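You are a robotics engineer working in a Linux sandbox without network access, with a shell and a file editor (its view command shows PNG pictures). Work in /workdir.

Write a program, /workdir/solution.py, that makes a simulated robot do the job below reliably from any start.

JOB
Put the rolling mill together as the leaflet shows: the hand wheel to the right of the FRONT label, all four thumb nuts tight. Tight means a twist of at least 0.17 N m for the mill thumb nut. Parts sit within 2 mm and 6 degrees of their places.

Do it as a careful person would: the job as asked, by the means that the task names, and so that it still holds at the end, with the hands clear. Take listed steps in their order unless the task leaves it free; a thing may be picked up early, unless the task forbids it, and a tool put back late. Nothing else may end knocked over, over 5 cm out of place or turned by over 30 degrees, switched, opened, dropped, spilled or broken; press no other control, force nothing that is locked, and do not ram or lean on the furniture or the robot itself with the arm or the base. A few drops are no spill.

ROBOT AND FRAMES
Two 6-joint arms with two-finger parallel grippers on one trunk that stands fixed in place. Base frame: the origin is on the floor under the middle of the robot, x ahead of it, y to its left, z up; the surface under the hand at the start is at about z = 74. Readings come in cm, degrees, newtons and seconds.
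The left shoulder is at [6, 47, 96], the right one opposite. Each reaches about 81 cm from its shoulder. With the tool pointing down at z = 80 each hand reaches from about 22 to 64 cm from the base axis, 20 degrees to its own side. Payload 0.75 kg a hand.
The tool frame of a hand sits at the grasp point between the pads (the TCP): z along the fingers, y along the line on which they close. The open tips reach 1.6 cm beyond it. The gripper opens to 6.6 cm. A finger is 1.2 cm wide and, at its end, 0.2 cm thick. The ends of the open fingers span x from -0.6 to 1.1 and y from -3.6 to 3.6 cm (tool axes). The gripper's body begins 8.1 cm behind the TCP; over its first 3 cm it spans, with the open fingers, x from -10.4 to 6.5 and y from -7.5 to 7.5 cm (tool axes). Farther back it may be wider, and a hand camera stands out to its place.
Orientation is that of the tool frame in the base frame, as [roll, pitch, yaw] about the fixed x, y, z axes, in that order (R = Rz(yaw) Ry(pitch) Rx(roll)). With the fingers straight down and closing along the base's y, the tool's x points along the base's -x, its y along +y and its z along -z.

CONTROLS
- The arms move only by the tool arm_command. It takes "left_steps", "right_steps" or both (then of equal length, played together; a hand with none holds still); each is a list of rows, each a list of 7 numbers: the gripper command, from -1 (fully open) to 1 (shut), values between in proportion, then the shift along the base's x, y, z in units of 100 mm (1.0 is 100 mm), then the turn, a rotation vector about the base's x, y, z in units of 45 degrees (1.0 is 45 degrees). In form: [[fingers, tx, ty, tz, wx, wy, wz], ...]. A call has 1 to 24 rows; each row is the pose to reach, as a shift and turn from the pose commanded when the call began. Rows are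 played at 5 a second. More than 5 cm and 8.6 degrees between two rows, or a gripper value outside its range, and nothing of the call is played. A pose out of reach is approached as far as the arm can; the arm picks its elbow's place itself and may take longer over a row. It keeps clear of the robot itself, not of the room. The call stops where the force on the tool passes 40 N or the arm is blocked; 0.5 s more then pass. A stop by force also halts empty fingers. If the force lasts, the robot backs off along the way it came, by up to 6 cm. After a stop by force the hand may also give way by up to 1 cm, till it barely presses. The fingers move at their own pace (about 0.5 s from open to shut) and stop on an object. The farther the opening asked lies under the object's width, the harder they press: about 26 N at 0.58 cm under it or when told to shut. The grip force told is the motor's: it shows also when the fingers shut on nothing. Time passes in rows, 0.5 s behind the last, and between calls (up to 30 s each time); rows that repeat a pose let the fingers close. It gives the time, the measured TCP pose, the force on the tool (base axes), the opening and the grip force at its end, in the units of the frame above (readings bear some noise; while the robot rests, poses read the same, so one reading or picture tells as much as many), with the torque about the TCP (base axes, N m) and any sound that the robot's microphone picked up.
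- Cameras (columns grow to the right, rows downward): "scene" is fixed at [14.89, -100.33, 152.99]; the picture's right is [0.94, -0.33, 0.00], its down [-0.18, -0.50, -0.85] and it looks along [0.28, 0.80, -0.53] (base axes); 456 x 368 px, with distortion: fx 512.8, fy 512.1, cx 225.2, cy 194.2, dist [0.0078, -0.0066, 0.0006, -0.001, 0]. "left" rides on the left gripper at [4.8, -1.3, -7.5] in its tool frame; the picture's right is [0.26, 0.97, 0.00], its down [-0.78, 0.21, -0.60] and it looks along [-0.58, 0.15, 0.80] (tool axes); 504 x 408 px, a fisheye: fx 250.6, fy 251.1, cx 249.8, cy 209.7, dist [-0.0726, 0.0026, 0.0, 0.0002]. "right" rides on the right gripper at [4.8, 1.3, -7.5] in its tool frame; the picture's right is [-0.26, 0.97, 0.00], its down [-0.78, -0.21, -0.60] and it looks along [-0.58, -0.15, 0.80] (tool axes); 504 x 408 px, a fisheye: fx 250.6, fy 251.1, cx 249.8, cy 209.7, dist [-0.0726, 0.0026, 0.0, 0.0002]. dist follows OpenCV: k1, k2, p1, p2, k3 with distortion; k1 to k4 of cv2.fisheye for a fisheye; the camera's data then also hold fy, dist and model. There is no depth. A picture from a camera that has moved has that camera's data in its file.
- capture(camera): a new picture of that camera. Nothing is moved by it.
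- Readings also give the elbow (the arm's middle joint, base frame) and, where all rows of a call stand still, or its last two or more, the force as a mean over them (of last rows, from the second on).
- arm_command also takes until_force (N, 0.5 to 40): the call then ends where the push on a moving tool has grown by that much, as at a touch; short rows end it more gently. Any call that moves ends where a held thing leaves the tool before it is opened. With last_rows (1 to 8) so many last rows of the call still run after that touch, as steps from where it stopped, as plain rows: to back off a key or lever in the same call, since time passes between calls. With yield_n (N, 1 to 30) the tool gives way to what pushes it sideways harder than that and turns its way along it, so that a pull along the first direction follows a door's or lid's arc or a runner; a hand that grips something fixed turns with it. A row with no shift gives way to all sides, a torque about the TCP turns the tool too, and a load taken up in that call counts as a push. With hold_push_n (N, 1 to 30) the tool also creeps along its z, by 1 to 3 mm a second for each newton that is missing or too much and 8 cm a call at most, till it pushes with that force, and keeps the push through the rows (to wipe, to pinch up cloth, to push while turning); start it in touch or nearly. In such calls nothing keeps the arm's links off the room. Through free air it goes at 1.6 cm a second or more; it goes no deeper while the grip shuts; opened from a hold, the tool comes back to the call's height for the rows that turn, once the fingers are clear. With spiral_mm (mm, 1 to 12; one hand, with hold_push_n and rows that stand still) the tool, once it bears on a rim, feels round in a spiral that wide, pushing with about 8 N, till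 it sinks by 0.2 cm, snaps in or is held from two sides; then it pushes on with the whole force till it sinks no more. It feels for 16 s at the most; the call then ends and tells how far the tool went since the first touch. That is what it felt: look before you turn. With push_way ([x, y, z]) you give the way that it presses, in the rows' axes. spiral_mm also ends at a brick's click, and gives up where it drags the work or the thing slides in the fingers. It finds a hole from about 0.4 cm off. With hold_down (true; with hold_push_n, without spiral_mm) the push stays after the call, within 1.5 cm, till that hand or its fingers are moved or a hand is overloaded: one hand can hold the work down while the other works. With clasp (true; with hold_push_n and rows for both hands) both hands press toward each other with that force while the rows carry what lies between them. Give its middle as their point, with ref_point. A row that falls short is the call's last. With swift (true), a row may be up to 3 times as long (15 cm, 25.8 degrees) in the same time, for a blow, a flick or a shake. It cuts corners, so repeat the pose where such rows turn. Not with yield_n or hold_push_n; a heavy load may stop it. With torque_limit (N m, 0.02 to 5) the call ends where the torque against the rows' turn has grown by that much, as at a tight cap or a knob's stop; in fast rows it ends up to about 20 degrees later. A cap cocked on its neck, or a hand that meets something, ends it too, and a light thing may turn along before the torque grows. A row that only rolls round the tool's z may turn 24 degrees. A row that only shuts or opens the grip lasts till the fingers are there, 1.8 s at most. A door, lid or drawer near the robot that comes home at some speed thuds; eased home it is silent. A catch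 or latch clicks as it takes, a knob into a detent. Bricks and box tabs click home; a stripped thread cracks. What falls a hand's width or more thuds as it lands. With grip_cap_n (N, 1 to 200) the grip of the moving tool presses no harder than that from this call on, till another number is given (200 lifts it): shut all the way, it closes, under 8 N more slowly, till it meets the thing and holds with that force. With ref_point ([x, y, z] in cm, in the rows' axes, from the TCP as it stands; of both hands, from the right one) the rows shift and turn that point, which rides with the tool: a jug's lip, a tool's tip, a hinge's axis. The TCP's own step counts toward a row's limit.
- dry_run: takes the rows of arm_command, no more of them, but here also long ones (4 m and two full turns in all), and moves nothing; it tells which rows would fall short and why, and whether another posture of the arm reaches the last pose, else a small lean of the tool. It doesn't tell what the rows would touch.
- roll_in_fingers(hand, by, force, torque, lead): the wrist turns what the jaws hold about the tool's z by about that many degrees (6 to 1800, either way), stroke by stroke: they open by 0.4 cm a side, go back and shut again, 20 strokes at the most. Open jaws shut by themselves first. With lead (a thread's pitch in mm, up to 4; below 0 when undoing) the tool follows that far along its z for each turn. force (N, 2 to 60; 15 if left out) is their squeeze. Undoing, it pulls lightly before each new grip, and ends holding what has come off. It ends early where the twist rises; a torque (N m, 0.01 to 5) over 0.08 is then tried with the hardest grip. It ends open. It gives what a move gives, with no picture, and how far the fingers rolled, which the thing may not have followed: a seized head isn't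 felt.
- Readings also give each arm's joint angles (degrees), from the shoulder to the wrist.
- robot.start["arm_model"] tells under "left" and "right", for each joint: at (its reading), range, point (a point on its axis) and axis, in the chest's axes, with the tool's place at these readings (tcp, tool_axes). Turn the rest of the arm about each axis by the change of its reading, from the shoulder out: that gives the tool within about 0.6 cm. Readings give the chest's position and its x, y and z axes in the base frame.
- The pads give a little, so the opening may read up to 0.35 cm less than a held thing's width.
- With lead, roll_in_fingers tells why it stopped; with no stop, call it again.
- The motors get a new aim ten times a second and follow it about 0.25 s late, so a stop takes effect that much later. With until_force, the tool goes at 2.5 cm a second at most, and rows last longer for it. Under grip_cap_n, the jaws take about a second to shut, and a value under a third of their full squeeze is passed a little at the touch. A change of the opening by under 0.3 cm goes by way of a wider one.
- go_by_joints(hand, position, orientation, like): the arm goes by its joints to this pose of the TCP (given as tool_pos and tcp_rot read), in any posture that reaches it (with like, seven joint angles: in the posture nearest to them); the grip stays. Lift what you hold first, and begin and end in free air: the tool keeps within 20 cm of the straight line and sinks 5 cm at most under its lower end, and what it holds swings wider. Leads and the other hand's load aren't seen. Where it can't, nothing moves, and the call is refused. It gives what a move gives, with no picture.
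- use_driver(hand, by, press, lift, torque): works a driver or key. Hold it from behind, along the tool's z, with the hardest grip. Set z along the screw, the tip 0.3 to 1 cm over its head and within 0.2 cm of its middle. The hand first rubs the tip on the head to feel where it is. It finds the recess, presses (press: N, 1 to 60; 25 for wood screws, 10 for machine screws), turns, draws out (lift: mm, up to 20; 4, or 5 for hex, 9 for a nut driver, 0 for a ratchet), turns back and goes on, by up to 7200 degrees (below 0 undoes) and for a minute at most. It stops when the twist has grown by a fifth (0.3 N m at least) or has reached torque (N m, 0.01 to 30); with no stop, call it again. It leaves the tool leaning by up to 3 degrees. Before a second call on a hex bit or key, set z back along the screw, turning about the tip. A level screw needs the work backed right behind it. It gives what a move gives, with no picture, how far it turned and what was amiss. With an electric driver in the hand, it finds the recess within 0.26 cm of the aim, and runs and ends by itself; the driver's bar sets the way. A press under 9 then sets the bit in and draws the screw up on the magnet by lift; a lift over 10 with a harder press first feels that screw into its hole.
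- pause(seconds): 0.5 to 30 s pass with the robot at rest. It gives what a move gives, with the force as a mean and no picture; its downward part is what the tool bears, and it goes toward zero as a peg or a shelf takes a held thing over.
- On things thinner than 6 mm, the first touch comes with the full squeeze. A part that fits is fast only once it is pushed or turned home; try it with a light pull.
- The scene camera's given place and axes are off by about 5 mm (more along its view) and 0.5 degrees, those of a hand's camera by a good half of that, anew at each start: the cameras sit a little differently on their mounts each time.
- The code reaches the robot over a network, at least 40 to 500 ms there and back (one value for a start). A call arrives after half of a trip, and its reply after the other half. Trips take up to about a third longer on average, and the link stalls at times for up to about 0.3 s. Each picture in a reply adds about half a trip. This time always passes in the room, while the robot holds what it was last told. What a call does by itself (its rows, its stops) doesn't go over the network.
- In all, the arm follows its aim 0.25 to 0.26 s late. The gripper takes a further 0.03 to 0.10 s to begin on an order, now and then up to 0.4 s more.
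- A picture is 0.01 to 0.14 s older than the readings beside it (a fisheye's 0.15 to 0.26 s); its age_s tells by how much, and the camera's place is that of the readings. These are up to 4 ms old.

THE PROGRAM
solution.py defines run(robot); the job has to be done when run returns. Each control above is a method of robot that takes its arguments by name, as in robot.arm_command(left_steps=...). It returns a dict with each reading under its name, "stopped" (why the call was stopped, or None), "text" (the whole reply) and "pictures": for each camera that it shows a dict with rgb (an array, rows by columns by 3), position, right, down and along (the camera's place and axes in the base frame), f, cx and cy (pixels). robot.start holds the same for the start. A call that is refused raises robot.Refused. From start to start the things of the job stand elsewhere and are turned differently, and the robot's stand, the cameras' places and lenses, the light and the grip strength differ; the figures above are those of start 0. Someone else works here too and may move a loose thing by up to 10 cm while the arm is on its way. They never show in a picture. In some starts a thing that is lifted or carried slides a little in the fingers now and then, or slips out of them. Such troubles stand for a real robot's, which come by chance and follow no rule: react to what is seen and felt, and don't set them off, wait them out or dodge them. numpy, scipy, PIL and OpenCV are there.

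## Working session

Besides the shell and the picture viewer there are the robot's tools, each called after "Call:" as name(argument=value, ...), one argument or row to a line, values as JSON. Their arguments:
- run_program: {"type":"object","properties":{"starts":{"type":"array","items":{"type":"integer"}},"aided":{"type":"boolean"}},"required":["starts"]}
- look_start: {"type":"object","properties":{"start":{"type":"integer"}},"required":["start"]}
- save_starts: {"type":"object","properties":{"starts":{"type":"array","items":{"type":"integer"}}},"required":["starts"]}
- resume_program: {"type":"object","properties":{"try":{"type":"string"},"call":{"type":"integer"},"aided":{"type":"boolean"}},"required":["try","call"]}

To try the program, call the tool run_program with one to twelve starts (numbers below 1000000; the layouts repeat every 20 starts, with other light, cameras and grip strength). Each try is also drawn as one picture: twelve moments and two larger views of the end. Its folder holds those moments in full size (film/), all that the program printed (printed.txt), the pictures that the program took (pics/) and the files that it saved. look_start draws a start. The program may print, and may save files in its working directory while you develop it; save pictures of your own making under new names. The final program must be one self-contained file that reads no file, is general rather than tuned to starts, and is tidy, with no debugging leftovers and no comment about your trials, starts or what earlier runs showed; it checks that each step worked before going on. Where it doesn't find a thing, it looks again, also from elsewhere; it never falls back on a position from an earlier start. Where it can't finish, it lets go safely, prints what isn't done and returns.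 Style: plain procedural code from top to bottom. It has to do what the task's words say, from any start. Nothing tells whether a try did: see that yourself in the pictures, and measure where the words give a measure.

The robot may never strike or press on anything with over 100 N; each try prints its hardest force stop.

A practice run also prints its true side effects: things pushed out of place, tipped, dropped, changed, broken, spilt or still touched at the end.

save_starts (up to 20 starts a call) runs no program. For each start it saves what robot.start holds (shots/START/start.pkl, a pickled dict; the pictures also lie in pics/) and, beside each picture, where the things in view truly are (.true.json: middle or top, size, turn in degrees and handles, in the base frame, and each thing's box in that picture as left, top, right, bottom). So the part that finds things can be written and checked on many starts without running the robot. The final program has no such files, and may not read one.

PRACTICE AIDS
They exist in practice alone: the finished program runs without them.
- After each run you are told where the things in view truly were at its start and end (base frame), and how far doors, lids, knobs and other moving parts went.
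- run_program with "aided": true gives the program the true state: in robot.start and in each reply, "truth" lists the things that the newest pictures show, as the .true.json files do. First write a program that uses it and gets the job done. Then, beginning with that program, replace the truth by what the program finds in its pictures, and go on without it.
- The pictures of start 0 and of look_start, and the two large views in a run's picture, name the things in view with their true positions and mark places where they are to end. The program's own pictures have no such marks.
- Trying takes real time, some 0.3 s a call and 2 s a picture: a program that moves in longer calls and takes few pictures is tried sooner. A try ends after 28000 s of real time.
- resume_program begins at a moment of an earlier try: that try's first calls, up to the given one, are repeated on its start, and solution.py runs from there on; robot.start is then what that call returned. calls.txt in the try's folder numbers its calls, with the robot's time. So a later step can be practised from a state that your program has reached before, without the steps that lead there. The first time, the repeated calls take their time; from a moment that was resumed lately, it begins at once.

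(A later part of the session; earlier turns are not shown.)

```bash
cd /workdir/src; cat p3a_view.py p3_fit.py p4_eye.py p7_sight.py
```

```text
# ---------------------------------------------------------------- pictures
# A view is a picture with its slopes, and with the hand's joint angles at the time.

OPPONENT = np.float32([[0.3, 0.5, 0.2], [0.9, -0.9, 0], [0.4, 0.4, -0.8]])
BOARD_TINT = (0.15, 0.26)


def make_view(hand, picture, q, gap):
    eye = arms[hand]['eye']
    lens = {key: picture[key] for key in ('f', 'fy', 'cx', 'cy', 'dist', 'model')}
    if 'clear' not in arms[hand]:
        rows, columns = np.indices(picture['rgb'].shape[:2])
        clear = np.hypot(columns - lens['cx'], rows - lens['cy']) < 246
        clear &= rays(lens, np.dstack([columns, rows])) @ eye[2, :3] > 0.08
        arms[hand]['clear'] = np.pad(clear[3:-3, 3:-3], 3)
    soft = cv2.GaussianBlur(picture['rgb'].astype(np.float32), (0, 0), 0.7)
    channels = cv2.transform(soft, OPPONENT)
    gx, gy = (cv2.Sobel(channels, -1, dx, 1 - dx).round().astype(np.int16) for dx in (1, 0))
    return {'hand': hand, 'q': q, 'lens': lens, 'rgb': soft.astype(np.uint8), 'gx': gx, 'gy': gy, 'paints': {},
            'floor': 12 + 0.12 * channels[..., 0], 'clear': arms[hand]['clear'],
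            'fingers': faces_in(inv(eye), [faces_of(solid) for solid in finger_solids(gap, 0.08)])}


def tint_of(rgb):
    """Red over green and green over blue, as logarithms."""
    return -np.diff(np.log(rgb.astype(np.float32) + 8))


def paint_map(view, paint, glints=True):
    """How well each pixel suits a paint, from 0 to 255. With glints, the paint may also look white or dull."""
    if (paint, glints) not in view['paints']:
        a, b = np.moveaxis(tint_of(view['rgb']) - np.float32(arms[view['hand']]['tint']), 2, 0)
        blue = view['rgb'][..., 2].astype(np.float32)
        around = cv2.resize(cv2.medianBlur(view['rgb'][::4, ::4, 2].copy(), 31), blue.shape[::-1])
        white = np.minimum(blue - 215, blue - around - 30) / 250
        tests = {GREEN: (-0.21 - a, b - a - 0.02, b + 0.3),
                 BLUE: (-0.27 - a - b, -0.14 - b) if glints else (-0.52 - a - b, -0.3 - b, -0.15 - a),
                 BRONZE: (a - 0.2, b - 0.08, b - a + 0.3, 1.1 * a + 0.12 - b),
                 BRASS: (b - 0.21, b - 1.2 * a - 0.1),
                 RED: (a - 0.22, a - b - 0.27),
                 IRON: (-0.14 - b, b + 0.42, 0.17 - abs(a + 0.13), (225 - view['rgb'][..., 1].astype(np.float32)) / 250),
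                 STEEL: (0.2 - 0.3 * blue / (around + np.float32(1)), 0.18 - abs(a), 0.35 - abs(b))}
        suits = np.minimum.reduce(tests[paint])
        if glints and paint in (BRONZE, BRASS, IRON):
            suits = np.maximum(suits, white)
        view['paints'][paint, glints] = np.clip(128 + 1800 * suits, 0, 255).astype(np.uint8)
    return view['paints'][paint, glints]
DRAW=__import__('collections').deque(maxlen=1)  # dev


# ---------------------------------------------------------------- fitting shapes to pictures

def finger_solids(gap, margin=0.0):
    """The two fingers as convex solids in the tool frame."""
    blade = [(0.87, 0, 1.5), (-0.12, 0, 1.5), (0.87, 0.21, 1.5), (-0.12, 0.21, 1.5), (-2.72, 0.73, -5.7),
             (-2.72, 2.65, -5.7), (1.95, 0.55, -3.9), (1.95, 2.55, -3.9), (-2.05, 2.55, -3.9), (2.0, 0.73, -5.7),
             (2.0, 2.65, -5.7)]
    heel = [(x, y, z) for x, z in ((1.8, -3.8), (2.65, -4.6), (2.8, -5.2), (2.6, -5.8), (2.0, -8.1), (-2.2, -8.1))
            for y in (0.15 - 0.1 * z, 2.67)]
    parts = [p + margin * np.sign(p - p.mean(0)) * [1, 0.5, 1] for p in (np.array(blade), np.array(heel))]
    return [(p + [0, gap / 2, 0]) * [1, s, 1] for p in parts for s in (1, -1)]


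def faces_in(T, faces):
    return [f @ inv(T) for f in faces]


def hidden(points, faces):
    """Which points (camera axes) have one of the convex solids between them and the camera."""
    planes = np.vstack(faces).astype(np.float32)
    first = np.cumsum([0] + [len(f) for f in faces[:-1]])
    rate = planes[:, :3] @ points.T.astype(np.float32)
    cross = -planes[:, 3:] / np.where(rate == 0, 1e-9, rate)
    enter = np.maximum.reduceat(np.where(rate < 0, cross, 0), first)
    leave = np.minimum.reduceat(np.where(rate >= 0, cross, 1), first)
    return (np.minimum(leave, 1) - np.maximum(enter, 0) > 0.002).any(0)


def cross_rows(a, b):
    return a[:, [1, 2, 0]] * b[:, [2, 0, 1]] - a[:, [2, 0, 1]] * b[:, [1, 2, 0]]


def visible_edges(view, form, T, screens):
    """Edge samples of a shape at T (camera axes) that the view shows, with their pixels and outward normals."""
    e = form['edges']
    sight = unit(e[:, :3] - inv(T)[:3, 3])
    first, second = np.sum(e[:, 6:9] * sight, 1), np.sum(e[:, 9:12] * sight, 1)
    between = unit(e[:, 6:9] + e[:, 9:12])
    across = cross_rows(e[:, 3:6], sight)
    keep = (np.minimum(first, second) <= 0) & (length(across) > 0.2)
    across = unit(across) * np.where(np.sum(across * between, 1) < 0, -1, 1)[:, None]
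    crease = np.maximum(first, second) < -0.05
    out = np.where(crease[:, None], between, across)
    points = e[:, :3] + e[:, 12:13] * out
    seen = apply(T, points)
    pixels = project(view['lens'], seen)
    column, row = np.clip(pixels.round().astype(int), 0, np.array(view['clear'].shape[::-1]) - 1).T
    keep = np.flatnonzero(keep & view['clear'][row, column])
    own = faces_in(T, form['faces'])
    keep = keep[~hidden(apply(T, points[keep] + (0.03 + 0.5 * np.minimum(e[keep, 12:13], 0.1)) * out[keep]), own + screens)]
    along = project(view['lens'], seen[keep] + 0.01 * e[keep, 3:6] @ T[:3, :3].T) - pixels[keep]
    normals = unit(along[:, ::-1] * [1, -1])
    beside = seen[keep] + 0.012 * length(seen[keep])[:, None] * across[keep] @ T[:3, :3].T
    normals *= np.sign(np.sum(normals * (project(view['lens'], beside) - pixels[keep]), 1, keepdims=True))
    return {'points': points[keep], 'pixels': pixels[keep], 'normals': normals, 'paint': e[keep, 13].astype(int),
            'crease': crease[keep], 'rim': ~crease[keep] & ~hidden(4 * beside, own),
            'weight': np.minimum(1, 10 * length(along)), 'index': keep, 'out': out[keep]}


def read_pixels(image, pixels):
    return cv2.remap(image, pixels.astype(np.float32), None, cv2.INTER_LINEAR, borderMode=cv2.BORDER_REPLICATE)


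def edge_candidates(view, edges, reach):
    """For each edge sample: offsets along its normal where the picture has an edge, and how well each suits."""
    offsets = np.arange(-reach - 2, reach + 3.0)
    normals = edges['normals'][:, None]
    line = edges['pixels'][:, None] + offsets[:, None] * normals
    gx, gy = read_pixels(view['gx'], line), read_pixels(view['gy'], line)
    across = length(gx * normals[..., :1] + gy * normals[..., 1:])
    along = length(gy * normals[..., :1] - gx * normals[..., 1:])[:, 2:-2]
    before, here, after = across[:, 1:-3], across[:, 2:-2], across[:, 3:-1]
    where = offsets[2:-2] + np.clip(0.5 * (after - before) / np.maximum(2 * here - before - after, 1e-6), -0.5, 0.5)
    floor = read_pixels(view['floor'], line[:, 2:-2])
    strength = (here >= before) * (here > after) * here ** 2 / (here ** 2 + floor ** 2 + 2 * along ** 2)
    for paint in np.unique(edges['paint']):
        if paint < STEEL:
            rows = edges['paint'] == paint
            share = read_pixels(paint_map(view, paint), line[rows]) / 255
            inside, outside = np.maximum(share[:, :-4], share[:, 1:-3]), share[:, 4:]
            suits = np.where(edges['rim'][rows, None], inside * (1 - 0.8 * outside), np.maximum(inside, outside))
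            strength[rows] *= 0.15 + 0.85 * suits
    return where, strength


def edge_rates(lens, T, points, normals):
    """Pixels of the points, and how far a step of the shape in its own axes moves each along its normal."""
    seen = apply(T, points)
    pixels = project(lens, seen)
    shift = np.sum((project(lens, seen[:, None] + 1e-3 * T[:3, :3].T) - pixels[:, None]) * normals[:, None], 2) * 1e3
    return pixels, np.c_[shift, cross_rows(points, shift)]


def fit(view, form, guess, slack, screens=(), reaches=(6, 3, 2), start=None):
    """Fits a shape's edges to a view. guess is its pose in camera axes, slack the covariance of that guess.

    Returns the pose, the share of its edges that the picture bears out, their number and the covariance."""
    T, prior = guess if start is None else start, np.linalg.inv(slack)
    result = {'pose': T, 'score': 0.0, 'count': 0.0, 'slack': slack}
    for reach in reaches:
        edges = visible_edges(view, form, T, view['fingers'] + list(screens))
        if len(edges['points']) < 8:
            return result
        where, strength = edge_candidates(view, edges, reach + 1)
        for spread in np.array([0.6, 0.45, 0.35]) * reach:
            pixels, J = edge_rates(view['lens'], T, edges['points'], edges['normals'])
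            miss = where - np.sum((pixels - edges['pixels']) * edges['normals'], 1)[:, None]
            pull = strength * np.exp(-0.5 * (miss / spread) ** 2)
            weight = edges['weight'] * pull.max(1) / max(spread, 0.7) ** 2
            miss = np.sum(pull ** 2 * miss, 1) / (np.sum(pull ** 2, 1) + 1e-12)
            H = J.T @ (J * weight[:, None]) + prior
            T = stepped(T, np.linalg.solve(H, J.T @ (weight * miss) - prior @ step_of(inv(guess) @ T)))
        count = edges['weight'].sum()
        result = {'pose': T, 'score': edges['weight'] @ pull.max(1) / (count + 3), 'count': count,
                  'slack': np.linalg.inv(H), 'edges': edges, 'miss': miss + np.sum((pixels - edges['pixels']) * edges['normals'], 1), 'pull': pull.max(1)}
    return result


def edge_maps(view):
    """How much of an edge the picture has at each pixel, for eight directions."""
    if 'maps' not in view:
        gx, gy = view['gx'].astype(np.float32), view['gy'].astype(np.float32)
        xx, xy, yy = (cv2.transform(product, np.ones((1, 3))) for product in (gx * gx, gx * gy, gy * gy))
        angles = np.arange(8, dtype=np.float32) * np.pi / 8
        slopes = [abs(c * c * xx + 2 * c * s * xy + s * s * yy) for c, s in zip(np.cos(angles), np.sin(angles))]
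        view['maps'] = [(255 * s / (s + 4 * view['floor'] ** 2 + 3 * slopes[k - 4])).astype(np.uint8)
                        for k, s in enumerate(slopes)]
    return view['maps']


def match(view, form, T, radius, screens=()):
    """Slides a shape's outline over the picture by up to radius. Returns the best match and the pose there."""
    edges = visible_edges(view, form, T, view['fingers'] + list(screens))
    if len(edges['points']) < 8:
        return 0.0, T
    reach = int(min(view['lens']['f'] * radius / length(T[:3, 3]), 50)) + 1

    def patch(image, middle):
        return cv2.getRectSubPix(image, (2 * reach + 1,) * 2, middle, patchType=cv2.CV_32F) / 255

    total, stride = 0, len(edges['points']) // 150 + 1
    for pixel, normal, paint, rim, weight in zip(*(edges[k][::stride] for k in ('pixels', 'normals', 'paint', 'rim', 'weight'))):
        strength = patch(edge_maps(view)[round(heading(normal) * 8 / np.pi) % 8], pixel)
        if paint < STEEL:
            inside, outside = (patch(paint_map(view, paint), pixel + s * normal) for s in (-1.5, 2))
            strength *= 0.15 + 0.85 * (inside * (1 - 0.8 * outside) if rim else np.maximum(inside, outside))
        total += float(weight * stride) * strength
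    _, best, _, where = cv2.minMaxLoc(total)
    sight = rays(view['lens'], project(view['lens'], T[:3, 3]) + where - reach)
    return best / (edges['weight'].sum() + 3), pose(sight * length(T[:3, 3]), T[:3, :3])


def slack_of(shift, angle):
    return np.diag(np.r_[np.broadcast_to(shift, 3), np.broadcast_to(angle, 3) * DEG] ** 2)




def finger_outline(gap):
    """Points on the edges of both fingers that the hand camera sees against the room, and their directions."""
    points, ways = [], []
    for side in (1, -1):
        for a, b, along in (((0.866, 0, 1.478), (-0.114, 0, 1.478), np.linspace(0.25, 0.75, 4)),
                            ((-0.114, 0, 1.478), (-2.725, 0.729, -5.7), np.linspace(0.05, 0.95, 24)),
                            ((1.9, 2.466, -3.7), (0.866, 0.206, 1.478), np.linspace(0.25, 0.92, 14))):
            way = np.subtract(b, a)
            points.append((a + np.outer(along, way) + gap / 2 * Y) * [1, side, 1])
            ways.append(np.tile(unit(way) * [side, 1, side], (len(along), 1)))
    return np.vstack(points), np.vstack(ways)


def calibrate_eye(hand, shots):
    """The pose of a hand camera in the tool frame, from (picture, gap) pairs that show the fingers."""
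    mount = pose((4.8, 1.27 * SIDE[hand], -7.48), turn(Z * (90 + 14.85 * SIDE[hand]) * DEG) @ turn(X * -36.65 * DEG))
    points, ways = np.array([finger_outline(gap) for _, gap in shots]).swapaxes(0, 1)

    def drawn(step):
        T = inv(stepped(mount, step))
        pixels = project(shots[0][0], apply(T, points))
        return pixels, unit(project(shots[0][0], apply(T, points + 0.01 * ways)) - pixels)[..., ::-1] * [-1, 1]

    def profiles(images, step, offsets):
        pixels, normals = drawn(step)
        lines = pixels[:, :, None] + np.array(offsets)[:, None] * normals[:, :, None]
        return np.array([read_pixels(image, line) for image, line in zip(images, lines)])

    step = np.zeros(6)
    for blur in (10, 5, 2):
        masks = [cv2.GaussianBlur(np.clip((p['rgb'].max(2) - 60.0) / 50, 0, 1), (0, 0), blur) for p, _ in shots]
        step[:3] = minimize(lambda s: np.diff(profiles(masks, np.r_[s, 0, 0, 0], (blur, -blur))).mean(), step[:3],
                            method='Nelder-Mead',
                            options={'initial_simplex': step[:3] + 0.03 * blur * np.eye(4, 3), 'xatol': 0.01}).x
    greys = [cv2.GaussianBlur(p['rgb'].mean(2), (0, 0), 0.7) for p, _ in shots]
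    for reach in (8, 5, 3, 2):
        offsets = np.arange(-reach - 1, reach + 1.1, 0.25)
        grey = profiles(greys, step, offsets)
        rise = grey[..., 4:] - grey[..., :-4]
        near = abs(np.arange(rise.shape[2]) - rise.argmax(2)[..., None]) < 6
        weight = np.maximum(rise - 0.6 * rise.max(2, keepdims=True), 0) * near + 1e-9
        pixels, normals = drawn(step)
        found = pixels + (weight @ offsets[2:-2] / weight.sum(2))[..., None] * normals
        sharp = rise.max(2) > 20
        step = least_squares(lambda s: np.r_[np.sum((drawn(s)[0] - found) * normals, 2)[sharp], s[3:] / (0.7 * DEG)],
                             step, loss='cauchy', f_scale=0.6).x
    return stepped(mount, step)


# ---------------------------------------------------------------- seeing where things are

def look(hand):
    view = make_view(hand, state['robot'].capture(camera=hand)['pictures'][hand], joints(hand), gap_of(hand))
    arms[hand]['lens'] = view['lens']
    return view


def camera_of(view):
    return tool_at(view['hand'], view['q']) @ arms[view['hand']]['eye']


def screens_in(view, things):
    back = inv(camera_of(view))
    return [f for thing in things for f in faces_in(back @ thing['pose'], SHAPES[thing['kind']]['faces'])]


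def neighbours(point, without=None):
    """The things that may stand in the way of a view of a point."""
    return [part for part in parts if part is not without and part['kind'] != 'board'
            and length(part['pose'][:2, 3] - point[:2]) < (9 if part['seat'] is None else 25)]


def locate(view, kind, guess, slack, radius=0.0, others=()):
    """Fits a part that lies within radius of a guessed pose, perhaps behind other things."""
    camera, form, screens = camera_of(view), SHAPES[kind], screens_in(view, others)
    seen = inv(camera) @ guess
    start = match(view, form, seen, radius, screens)[1] if radius else seen
    large = radius > 1 and length(form['corners']).max() > 5
    result = fit(view, form, seen, slack, screens, (12, 7, 4, 3, 2) if large else (6, 4, 3, 2), start)
    DRAW.append((view, result))  # dev
    return {**result, 'pose': camera @ result['pose']}


def calibrate_arms(sightings, mill):
    """Finds the arms' errors and the pose of the frame, which stands level on the board, from views of it."""
    spread = np.tile(np.r_[np.array([0.7, 0.5, 0.5, 2, 2, 2]) * DEG, 0.5, 0.5, 0.5], 2)
    for _ in range(4):
        rows = [np.eye(18, 21) / spread[:, None]]
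        wanted = [-np.r_[arms['left']['error'], arms['right']['error']] / spread]
        for hand, q, seen, slack in sightings:
            miss, rates = miss_of(hand, q, mill @ inv(seen), seen[:3, 3])
            J = np.zeros((6, 21))
            J[:, np.arange(9) + 9 * (hand == 'right')], J[:, 18:] = np.c_[rates, np.eye(6, 3)], -np.eye(6)[:, [0, 1, 5]]
            W = np.linalg.inv(np.linalg.cholesky(slack + slack_of(0.06, 0.12))) @ np.kron(np.eye(2), mill[:3, :3].T)
            W = W / (1 + np.sum((W @ miss) ** 2) / 12) ** 0.25
            rows.append(W @ J)
            wanted.append(W @ miss)
        step = np.linalg.lstsq(np.vstack(rows), np.concatenate(wanted), rcond=None)[0]
        arms['left']['error'], arms['right']['error'] = arms['left']['error'] + step[:9], arms['right']['error'] + step[9:18]
        mill = pose(mill[:3, 3] + [*step[18:20], 0], turn(Z * step[20]) @ mill[:3, :3])
    state['residual'] = np.std(np.concatenate(wanted))  # dev
    return mill
```

```bash
cd /workdir/src; cat p8_find.py live.py x2.py t16.py truth.py; cat ../solution.py
```

```text
# ---------------------------------------------------------------- finding the parts

COUNTS = {'wheel': 1, 'yoke': 1, 'handle': 1, 'gear': 2, 'cap': 2, 'bronze': 2, 'nut': 4, 'double': 2, 'roller': 1}
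# For each kind: its telltale paint, the height over the table and the spread at which that shows, and where on it.
SIGNS = {'frame': (GREEN, 2.0, 4.0, 0), 'wheel': (RED, 4.0, 1.0, -7), 'roller': (STEEL, 4.0, 2.0, 0),
         'yoke': (GREEN, 2.0, 3.5, 0), 'handle': (RED, 4.0, 1.8, 0), 'gear': (IRON, 1.5, 1.5, 0),
         'cap': (BLUE, 2.0, 1.0, 0), 'bronze': (BRONZE, 1.4, 1.0, 0), 'double': (BRASS, 2.0, 1.0, 0),
         'nut': (BRASS, 1.6, 0.8, 0)}
# The turn about its upright axis, in degrees, after which a part looks the same again.
PERIODS = {'frame': 180, 'wheel': 360, 'roller': 180, 'yoke': 180, 'handle': 180, 'gear': 22.5, 'cap': 180,
           'bronze': 180, 'double': 180, 'nut': 15}
BLOCKS = ('bronze', 'double', 'cap')
ROLLERS = ('wheel', 'roller')
FALLEN = [turn(w * DEG) for w in (90 * X, 90 * Y, 180 * X)]
BENCH = np.stack(np.meshgrid(np.arange(20, 80, 0.4), np.arange(-50, 66, 0.4), indexing='ij'), -1)


def shown(view, points, others=()):
    """Pixels of points in a view, and how well it shows them: not at all if hidden, the better the nearer."""
    seen = apply(inv(camera_of(view)), points)
    pixels = project(view['lens'], seen)
    column, row = np.clip(pixels.round().astype(int), 0, np.array(view['clear'].shape[::-1]) - 1).T
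    worth = view['clear'][row, column] * (length(seen) < 48) * np.minimum(22 / length(seen), 1.5) ** 3
    worth[worth > 0] *= ~hidden(seen[worth > 0], view['fingers'] + screens_in(view, others))
    return pixels, worth


def spots_of(views, kind, others):
    """Places on the bench where the views agree on a part's paint, the likeliest first."""
    paint, height, spread, _ = SIGNS[kind]
    points = np.insert(BENCH, 2, TABLE + height, 2)
    votes, total = 0, 0.15
    for view in views:
        if 'worth' not in view:
            coarse = np.insert(BENCH[1::3, 1::3], 2, TABLE + 2, 2)
            worth = shown(view, coarse.reshape(-1, 3), others[:1])[1].reshape(coarse.shape[:2])
            view['worth'] = cv2.resize(worth, BENCH.shape[1::-1])
        pixels = project(view['lens'], apply(inv(camera_of(view)), points))
        votes, total = votes + view['worth'] * read_pixels(paint_map(view, paint, False), pixels), total + view['worth']
    votes = votes / total / 255
    for other in others:
        corners = (apply(other['pose'], 1.1 * SHAPES[other['kind']]['corners'])[:, :2] - BENCH[0, 0]) / 0.4
        cv2.fillConvexPoly(votes, cv2.convexHull(corners[:, ::-1].round().astype(np.int32)), 0)
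    votes = cv2.GaussianBlur(votes, (0, 0), spread / 0.4)
    reach = np.minimum(*(length(BENCH - SHOULDER[hand][:2]) for hand in SIDE))
    peaks = (votes == cv2.dilate(votes, np.ones((11, 11)))) & (votes > 0.04) & (reach < 77)
    return points[peaks][np.argsort(-votes[peaks])]


def stances(kind, fallen=False):
    """The ways in which a part may lie, as rotations."""
    step = 7.5 if kind == 'gear' else 15
    leans = [np.eye(3)] + [turn(20 * DEG * w) for w in (X, -X, Y, -Y) if kind in BLOCKS]
    if not fallen:
        return [turn(Z * yaw * DEG) @ R for R in leans for yaw in np.arange(0, PERIODS[kind], step)]
    return [turn(Z * yaw * DEG) @ R for R in FALLEN[:2 if kind == 'double' else 3]
            for yaw in np.arange(0, PERIODS[kind] if kind == 'double' or R[2, 2] < -0.5 else 360, 15)]


def refine_over(views, kind, T, slack, others):
    """Fits a part to several views in turn. Returns its pose and how well they bear it out."""
    scores = []
    for view in views + views:
        camera = camera_of(view)
        result = fit(view, SHAPES[kind], inv(camera) @ T, slack, screens_in(view, others),
                     (5, 3, 2) if len(scores) < len(views) else (2,))
        T, slack = camera @ result['pose'], result['slack'] + slack_of(0.1, 0.5)
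        scores.append(result['score'])
    return np.mean(scores[len(views):]), T


def recognise(views, kind, spot, rotations, others):
    """The best pose of a part at a spot, out of the given rotations, and its score."""
    around = spot + 1.5 * SIGNS[kind][2] * np.array([X, -X, Y, -Y, 0 * Z])
    worth = [np.prod(shown(view, around, others)[1] + 0.02) for view in views]
    views = [views[k] for k in np.argsort(worth)[::-1][:3] if worth[k] >= 1e-4 * max(worth)]
    camera, screens, tries = camera_of(views[0]), screens_in(views[0], others), []
    for R in rotations:
        height = SIGNS[kind][1] if kind in ROLLERS else 0.6 - (SHAPES[kind]['corners'] @ R[2]).min()
        guess = pose((*spot[:2], TABLE + height), R) @ pose(-SIGNS[kind][3] * Y)
        score, seen = match(views[0], SHAPES[kind], inv(camera) @ guess, 0.5 + 0.6 * SIGNS[kind][2], screens)
        ray = camera[:3, :3] @ seen[:3, 3]
        tries.append((score, pose(camera[:3, 3] + ray * (guess[2, 3] - camera[2, 3]) / ray[2], R)))
    tries = sorted(tries, key=lambda t: -t[0])[:2 + len(tries) // 20]
    return max((refine_over(views, kind, T, slack_of(0.6, 10), others) for _, T in tries), key=lambda t: t[0])


def overlap(a, b):
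    """Whether two parts would take up the same room."""
    return any(nearest(apply(inv(p['pose']) @ q['pose'], SHAPES[q['kind']]['cloud']), SHAPES[p['kind']]['faces']) < -0.3
               for p, q in ((a, b), (b, a)))


def new_part(kind, T, seat=None):
    return {'kind': kind, 'pose': T, 'seat': seat, 'hand': None}


def forget(part):
    parts[:] = [other for other in parts if other is not part]


def identify(views, kind, spot):
    """The score and pose of a part at a spot, upright or fallen over."""
    others = neighbours(spot)
    score, T = recognise(views, kind, spot, stances(kind), others)
    if kind in BLOCKS and score < 0.55 or kind in ('nut', 'gear') and score < 0.3 and state['dropped']:
        fallen_score, fallen = recognise(views, kind, spot, stances(kind, True), others)
        if fallen_score > score + 0.04:
            return fallen_score - 0.04, fallen
    return score, T


def look_at(point, height, views=()):
    """Takes a view of a point from about that height, and from another side than the given views."""
    points, others, choices = obstacles(), neighbours(point), []
    around = point + 0.25 * height * np.array([X, -X, Y, -Y]) + 2 * Z
    hand = min(SIDE, key=lambda h: length(point - SHOULDER[h]))
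    fingers = faces_in(inv(arms[hand]['eye']), hand_faces(OPEN)[:4])
    inward = unit((SHOULDER[hand] - point) * [1, 1, 0])
    for back, rise, lean, spin in itertools.product((0, 7, 14), (0, 5, 10), (0, 20, 35), (-100, -50, 0, 50, 100)):
        T = hanging(hand, point + back * inward + (height + rise) * Z, lean, spin)
        view = {**arms[hand], 'hand': hand, 'q': joints_at(hand, T), 'fingers': fingers}
        if within_limits(view['q']) and clearance(hand, view['q'], OPEN, points) > 2.0:
            apart = min([length((camera_of(view) - camera_of(other))[:3, 3]) for other in views] + [8])
            choices.append(((0.01 + shown(view, around, others)[1].min()) * (1 + apart) ** 2, T))
    if not choices:
        raise Trouble('there is no place to look from')
    park(OTHER[hand])
    arms[hand]['gap'] = OPEN
    travel(hand, max(choices, key=lambda choice: choice[0])[1])
    return look(hand)


def missing(kind):
    return COUNTS[kind] - sum(part['kind'] == kind for part in parts)


def find_parts(views, closer):
    """Adds the missing parts that the views show. With closer, doubtful spots get a closer look."""
    for kind in filter(missing, COUNTS):
        known = [part for part in parts if part['kind'] != 'board']
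        spots = [spot for spot in spots_of(views, kind, known) if inside_board(spot) > -22]
        for spot in spots[:missing(kind) + (1 if closer else 4)]:
            if not missing(kind):
                break
            close = [look_at(spot, 7)] if closer else []
            score, T = identify(close + [look_at(spot, 7, close)] if closer else views, kind, spot)
            note('  find', kind, closer, round(score, 2), brief(T))  # dev
            part = new_part(kind, T)
            if score > (0.28 if closer else 0.33) and not any(overlap(part, other) for other in neighbours(spot)):
                parts.append(part)


def find_frame(views):
    """Finds the frame, and with its help the errors of the arms and the tint of each camera."""
    tries = [recognise([view], 'frame', spot, stances('frame'), ()) for spot in spots_of(views, 'frame', [])[:2]
             for view in sorted(views, key=lambda v: -np.count_nonzero(shown(v, SHAPES['frame']['cloud'] + spot)[1]))[:3]]
    score, T = max(tries, key=lambda t: t[0], default=(0, None))
    if score < 0.3:
        raise Trouble('the frame was not found')
    mill, sightings = pose((*T[:2, 3], BOARD), turn(Z * heading(T[:, 0]))), []
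    for view in sorted(views, key=lambda v: -shown(v, apply(mill, SHAPES['frame']['cloud']))[1].sum()):
        found = locate(view, 'frame', mill, slack_of(1.5, 4), 2.4)
        if found['score'] > 0.35 and found['count'] > 40:
            seen = inv(tool_at(view['hand'], view['q'])) @ found['pose']
            sightings.append((view['hand'], view['q'], seen, found['slack']))
            mill = calibrate_arms(sightings, mill)
    note('frame', round(score, 2), len(sightings), round(state['residual'], 2), brief(mill))  # dev
    if any(sum(sighting[0] == hand for sighting in sightings) < 3 for hand in SIDE):
        raise Trouble('the frame was not seen well enough')
    return mill


def colours_at(views, points, others):
    """The colours that the views show at points."""
    pairs = [shown(view, points, others) for view in views]
    return np.vstack([read_pixels(view['rgb'], pixels[None])[0][worth > 0] for view, (pixels, worth) in zip(views, pairs)])


def label_side(mill):
    """The frame's pose with the FRONT label, which is lighter than the paint beside it, at its front."""
    mill = mill if mill[0, 0] > 0 else mill @ spun(np.pi * Z)
    hand = min(SIDE, key=lambda h: length(mill[:3, 3] - SHOULDER[h]))
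    park(OTHER[hand])
    travel(hand, mill @ pose((-15, 0, 16), turn(160 * DEG * Y)))
    view = look(hand)
    label, beside = (colours_at([view], apply(mill, [(-6.3, s * y, 0.6) for y in np.linspace(*ys, 10) for s in (1, -1)]), ())
                     for ys in ((0.2, 2.6), (3.7, 6.5)))
    note('label', len(label), len(beside), label[:, 0].mean() / beside[:, 0].mean())  # dev
    bare = min(len(label), len(beside)) > 5 and label[:, 0].mean() < 1.15 * beside[:, 0].mean()
    return mill @ spun(np.pi * Z) if bare else mill


# Tool position, lean and spin of the left hand for the views of the bench. The right hand mirrors them.
ROUND = (((36, 43, 96), -5, 0), ((51, 42, 96), 0, 50), ((59, 27, 97), 15, 70), ((46, 27, 95), -8, 20),
         ((49, 13, 96), 12, -30), ((52, 9, 95), 25, 120), ((40, 8, 95), 0, 0), ((32, 14, 95), -10, -40),
         ((33, 28, 95), -12, 30))


def look_round(extra_spin=0):
    views = []
    for hand, side in SIDE.items():
        park(OTHER[hand])
        arms[hand]['gap'] = OPEN
        for position, lean, spin in ROUND:
            travel(hand, hanging(hand, np.array(position) * [1, -side, 1], lean, -side * (spin + extra_spin)))
            views.append(look(hand))
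    return views


def survey():
    """Calibrates cameras and arms, and finds the frame and the loose parts."""
    parts.clear()
    for hand in SIDE:
        park(hand)
        shots = []
        for gap in (1.3, 3.3, OPEN):
            set_gap(hand, gap)
            shots.append((state['robot'].capture(camera=hand)['pictures'][hand], gap_of(hand)))
        arms[hand].update(eye=calibrate_eye(hand, shots), error=np.zeros(9))
    views = look_round(-15 * state['troubles'] % 45)
    state['home'] = label_side(find_frame(views))
    parts.extend([new_part('frame', state['home'], pose()), new_part('board', state['home'])])
    bare = apply(state['home'], [(x, y, 0) for x in np.arange(-17, 12, 1.5) for y in (-14, -12, -10, 10, 12)])
    for hand in SIDE:
        colours = colours_at([view for view in views if view['hand'] == hand], bare, parts[:1])
        unclipped = colours[:, 0] <= max(240, np.percentile(colours[:, 0], 15))
        arms[hand]['tint'] = np.median(tint_of(colours[unclipped]), 0)
    for view in views:
        view['paints'].clear()
        del view['worth']
    find_parts(views, False)
    find_parts(views, True)


def search(kind, near):
    """Looks for a part that is not where it was: first around that place, then all over the bench."""
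    views = []
    for height in (12, 17) if near is not None else ():
        views.append(look_at(np.r_[near[:2], BOARD], height, views))
        find_parts(views, False)
        if not missing(kind):
            return
    views = look_round(-20)
    find_parts(views, False)
    find_parts(views, True)
    if missing(kind):
        raise Trouble(f'a {kind} was not found')
# development loader: runs the parts in one namespace and records everything
import os,sys,pickle,time,traceback
sys.path.insert(0,'/workdir/src')
os.environ['OMP_NUM_THREADS']=os.environ['OPENBLAS_NUM_THREADS']='1'
for f in open('/workdir/src/order.txt').read().split(): exec(compile(open(f'/workdir/src/{f}.py').read(),f'/workdir/src/{f}.py','exec'))
cv2.setNumThreads(1)
np.set_printoptions(precision=2,suppress=True,linewidth=200)
LOG=[]; OUT=open('out.txt','w'); START=int(os.getcwd().split('start')[-1].split('_')[0]); T0=time.time()
def note(*a): print('[%d %.0fs]'%(len(LOG),time.time()-T0),*a,file=OUT,flush=True)
class Rec:
    def __init__(s,robot): s.r=robot; s.start=robot.start; s.Refused=robot.Refused
    def __getattr__(s,name):
        def f(**k):
            r=getattr(s.r,name)(**k)
            if name=='capture':
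                LOG.append(dict(kind='pic',h=k['camera'],pic=r['pictures'][k['camera']],r=state['reading'],truth=r.get('truth'),tag=state.get('tag',''))); state['truth']=r.get('truth')
            else:
                LOG.append(dict(kind='move',name=name,k=k,r=r,tag=state.get('tag','')))
                extra=[l for l in r['text'].split('\n') if not l.startswith(('clock','left_','right_','chest','stops so far','stopped','left joints allow','right joints allow'))]
                if r['stopped'] or extra: note('   !!',name,(r['stopped'] or '')[:110],extra)
            return r
        return f
def save(): pickle.dump(LOG,open('log.pkl','wb'))
def begin(robot):
    state.update(robot=Rec(robot),reading=robot.start)
    for hand in SIDE:
        arms[hand]={'error':np.zeros(9),'lags':FIRST_LAGS,'gap':6.6,'load':None}
        lose_aim(hand); regain_aim(hand)
from truth import layout,KIND
def brief(T): return np.r_[T[:3,3],turn_of(T[:3,:3])/DEG]
def true_pose(t):
    k=t['kind']; return pose(np.array(t['centre'])+(k=='wheel')*.9*Y,turn(Z*(t['yaw']+(0 if k in('gear','handle') else 90))*DEG))
def true_F(s): return np.array([t['centre'] for t in layout(s) if t['kind']=='roller'][0])-[8.7,21,3.1]
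# dry planning on true layouts
from t9 import *
import dev
dev.brief=brief
def guess_tilt(t,T):
    if t['kind'] in ROLLERS or t['tilt']<2: return T
    if t['tilt']>60: return T@spun(X*np.pi/2)
    p=T[:3,3]-state['home'][:3,3]; up=[X,-X,Y,-Y][np.argmin(abs(np.r_[p[0]+19.3,p[0]-12.8,p[1]+30,p[1]-30]))]
    return pose(T[:3,3],turn(np.cross(up,Z)*t['tilt']*DEG)@T[:3,:3])
for s in eval(sys.argv[1]):
    N=[]; dev.note=(lambda *a:N.append(a)) if len(sys.argv)<3 else (lambda *a:(N.append(a),print(*a))); t0=time.time()
    for h in SIDE: arms[h]=dict(error=np.zeros(9))
    state['home']=pose(true_F(s)); parts[:]=[new_part('frame',state['home'],pose()),new_part('board',state['home'])]+[new_part(t['kind'],guess_tilt(t,true_pose(t))) for t in layout(s) if t['kind']!='frame']
    state['work']=W=work_place(); state['lane']=lane_to(W); out=[]
    def go(p,seats,aside=False):
        try: h,G,w,T,seat=plan(p,seats,aside)
        except Trouble: out.append('FAIL-'+p['kind']); h,T,seat='x',W@seats[0],seats[0]
        out.append('%s%s%s(%s)'%(p['kind'][:2],h[0].upper(),'' if seat is None else '!',N[-1][3][5:] if seat is None else N[-1][6].split()[2])); p['pose'],p['seat']=T,seat
    for p in parts[2:]:
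        if p['kind'] not in ROLLERS and cKDTree(state['lane']).query(footprint(p['kind'],p['pose']))[0].min()<1.5: go(p,next(x[1] for x in STEPS if x[0]==p['kind']),True)
    out.append('|'); parts[0]['pose']=W
    for k,seats,_ in STEPS:
        p=min((p for p in parts if p['kind']==k and p['seat'] is None),key=lambda p:length((p['pose']-W)[:3,3]),default=None)
        for _ in range(5):
            if p and p['seat'] is None: go(p,seats)
    print(s,W[:2,3],len(out)-1,' '.join(o for o in out if '!' not in o or int(o[5:-1])>12 or 'L' not in o),round(time.time()-t0),flush=True)
import json,glob,numpy as np
KIND={'bronze bearing block':'bronze','hand wheel roller':'wheel','double bearing block':'double','plain roller':'roller','blue bearing cap':'cap','mill yoke':'yoke','adjusting gear':'gear','gap handle':'handle','mill thumb nut':'nut','mill frame':'frame'}
def layout(s):
    out={}
    for f in glob.glob(f'/workdir/shots/{s%20}/pics/*.true.json'):
        for t in json.load(open(f))['things']:
            out[(t['name'],tuple(t['centre']))]=dict(t,kind=KIND.get(t['name'],t['name']))
    return list(out.values())
if __name__=='__main__':
    import cv2
    im=np.full((700,1300,3),255,np.uint8)
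    col=dict(bronze=(0,80,200),double=(0,200,230),cap=(200,60,0),yoke=(0,140,0),gear=(60,60,60),handle=(0,0,255),nut=(200,0,200),wheel=(150,150,255),roller=(180,180,180))
    px=lambda p:(int(700-p[1]*10),int(850-p[0]*10))
    for s in range(20):
        L=layout(s)
        if len(L)!=16: print(s,len(L),[t['kind'] for t in L])
        for t in L:
            cv2.circle(im,px(t['centre']),6,col.get(t['kind'],(0,0,0)),-1 if t['tilt']<4 or t['kind'] in('wheel','roller') else 2); cv2.putText(im,str(s),tuple(np.add(px(t['centre']),(6,4)).tolist()),0,.33,(0,0,0))
    for y in (47,-47):
        for r in (58.5,66,72): cv2.circle(im,px((6,y)),int(r*10),(0,0,0),1)
    for x in range(20,90,10): cv2.putText(im,str(x),px((x,68)),0,.5,(0,0,0))
    for y in range(-50,70,10): cv2.putText(im,str(y),px((16,y)),0,.5,(0,0,0))
    cv2.rectangle(im,px((54-6.25,3-7.5)),px((54+6.25,10.5)),(0,140,0))
    cv2.imwrite('/workdir/v/a.png',im)
    for k in col: print(k,[(s,t['tilt']) for s in range(20) for t in layout(s) if t['kind']==k and t['tilt']>3 and k not in('wheel','roller')])
exec(open('/workdir/src/live.py').read())
SURVEY=[((36,43,96),-5,0),((51,42,96),0,-50),((59,27,97),15,-70),((46,27,95),-8,-20),((49,13,96),12,30),((52,9,95),25,-120),((40,8,95),0,0),((32,14,95),-10,40),((33,28,95),-12,-30)]
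def run(robot):
  try:
    begin(robot); F=true_F(START)
    parts.append(dict(kind='frame',pose=pose(F),hand=None))
    for t in layout(START):
        if t['kind']!='frame': parts.append(dict(kind=t['kind'],pose=true_pose(t),hand=None))
    for h in SIDE: park(h)
    for h in SIDE:
        state['tag']='finger'
        for g in (1.3,3.3,6.6):
            set_gap(h,g); state['robot'].capture(camera=h)
        state['tag']='survey'
        for p,lean,spin in SURVEY:
            q=joints_at(h,hanging(h,np.array(p)*[1,-SIDE[h],1.],lean,spin*SIDE[h]))
            follow(h,[q]); state['robot'].capture(camera=h)
        mine=[p for p in parts[1:] if length(p['pose'][:3,3]-SHOULDER[h])<length(p['pose'][:3,3]-SHOULDER[OTHER[h]])]
        rng=np.random.default_rng(START)
        while mine:
            p=min(mine,key=lambda p:length(p['pose'][:3,3]-tool(h)[:3,3])); mine=[m for m in mine if m is not p]
            c=p['pose'][:3,3]; pts=obstacles()
            for lean,spin,z in [(l,s,z) for z in (7,10,14) for l in (0,20,38) for s in rng.permutation([-70,-35,0,35,70])]:
                T=hanging(h,c+z*Z,lean,spin)@pose(-TIPS); q=joints_at(h,T)
                if within_limits(q) and clearance(h,q,6.6,pts)>2.5: break
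            else: note('no view',p['kind'],c); continue
            travel(h,T); state['tag']=('close',p['kind'],c); state['robot'].capture(camera=h)
            m=miss_of(h,joints(h),T,TIPS)[0]; n=len(LOG)
            if len(mine)%3==0:
                T=raised(T,-1); slide(h,T); m2=miss_of(h,joints(h),T,TIPS)[0]; settle(h,T,TIPS,.06,.2); note('settle',len(LOG)-n-1,m[:3],m2[:3],miss_of(h,joints(h),T,TIPS)[0]*[1,1,1,57,57,57])
        note(arms[h]['lags'].ravel()/DEG)
        park(h)
  finally: save()
```

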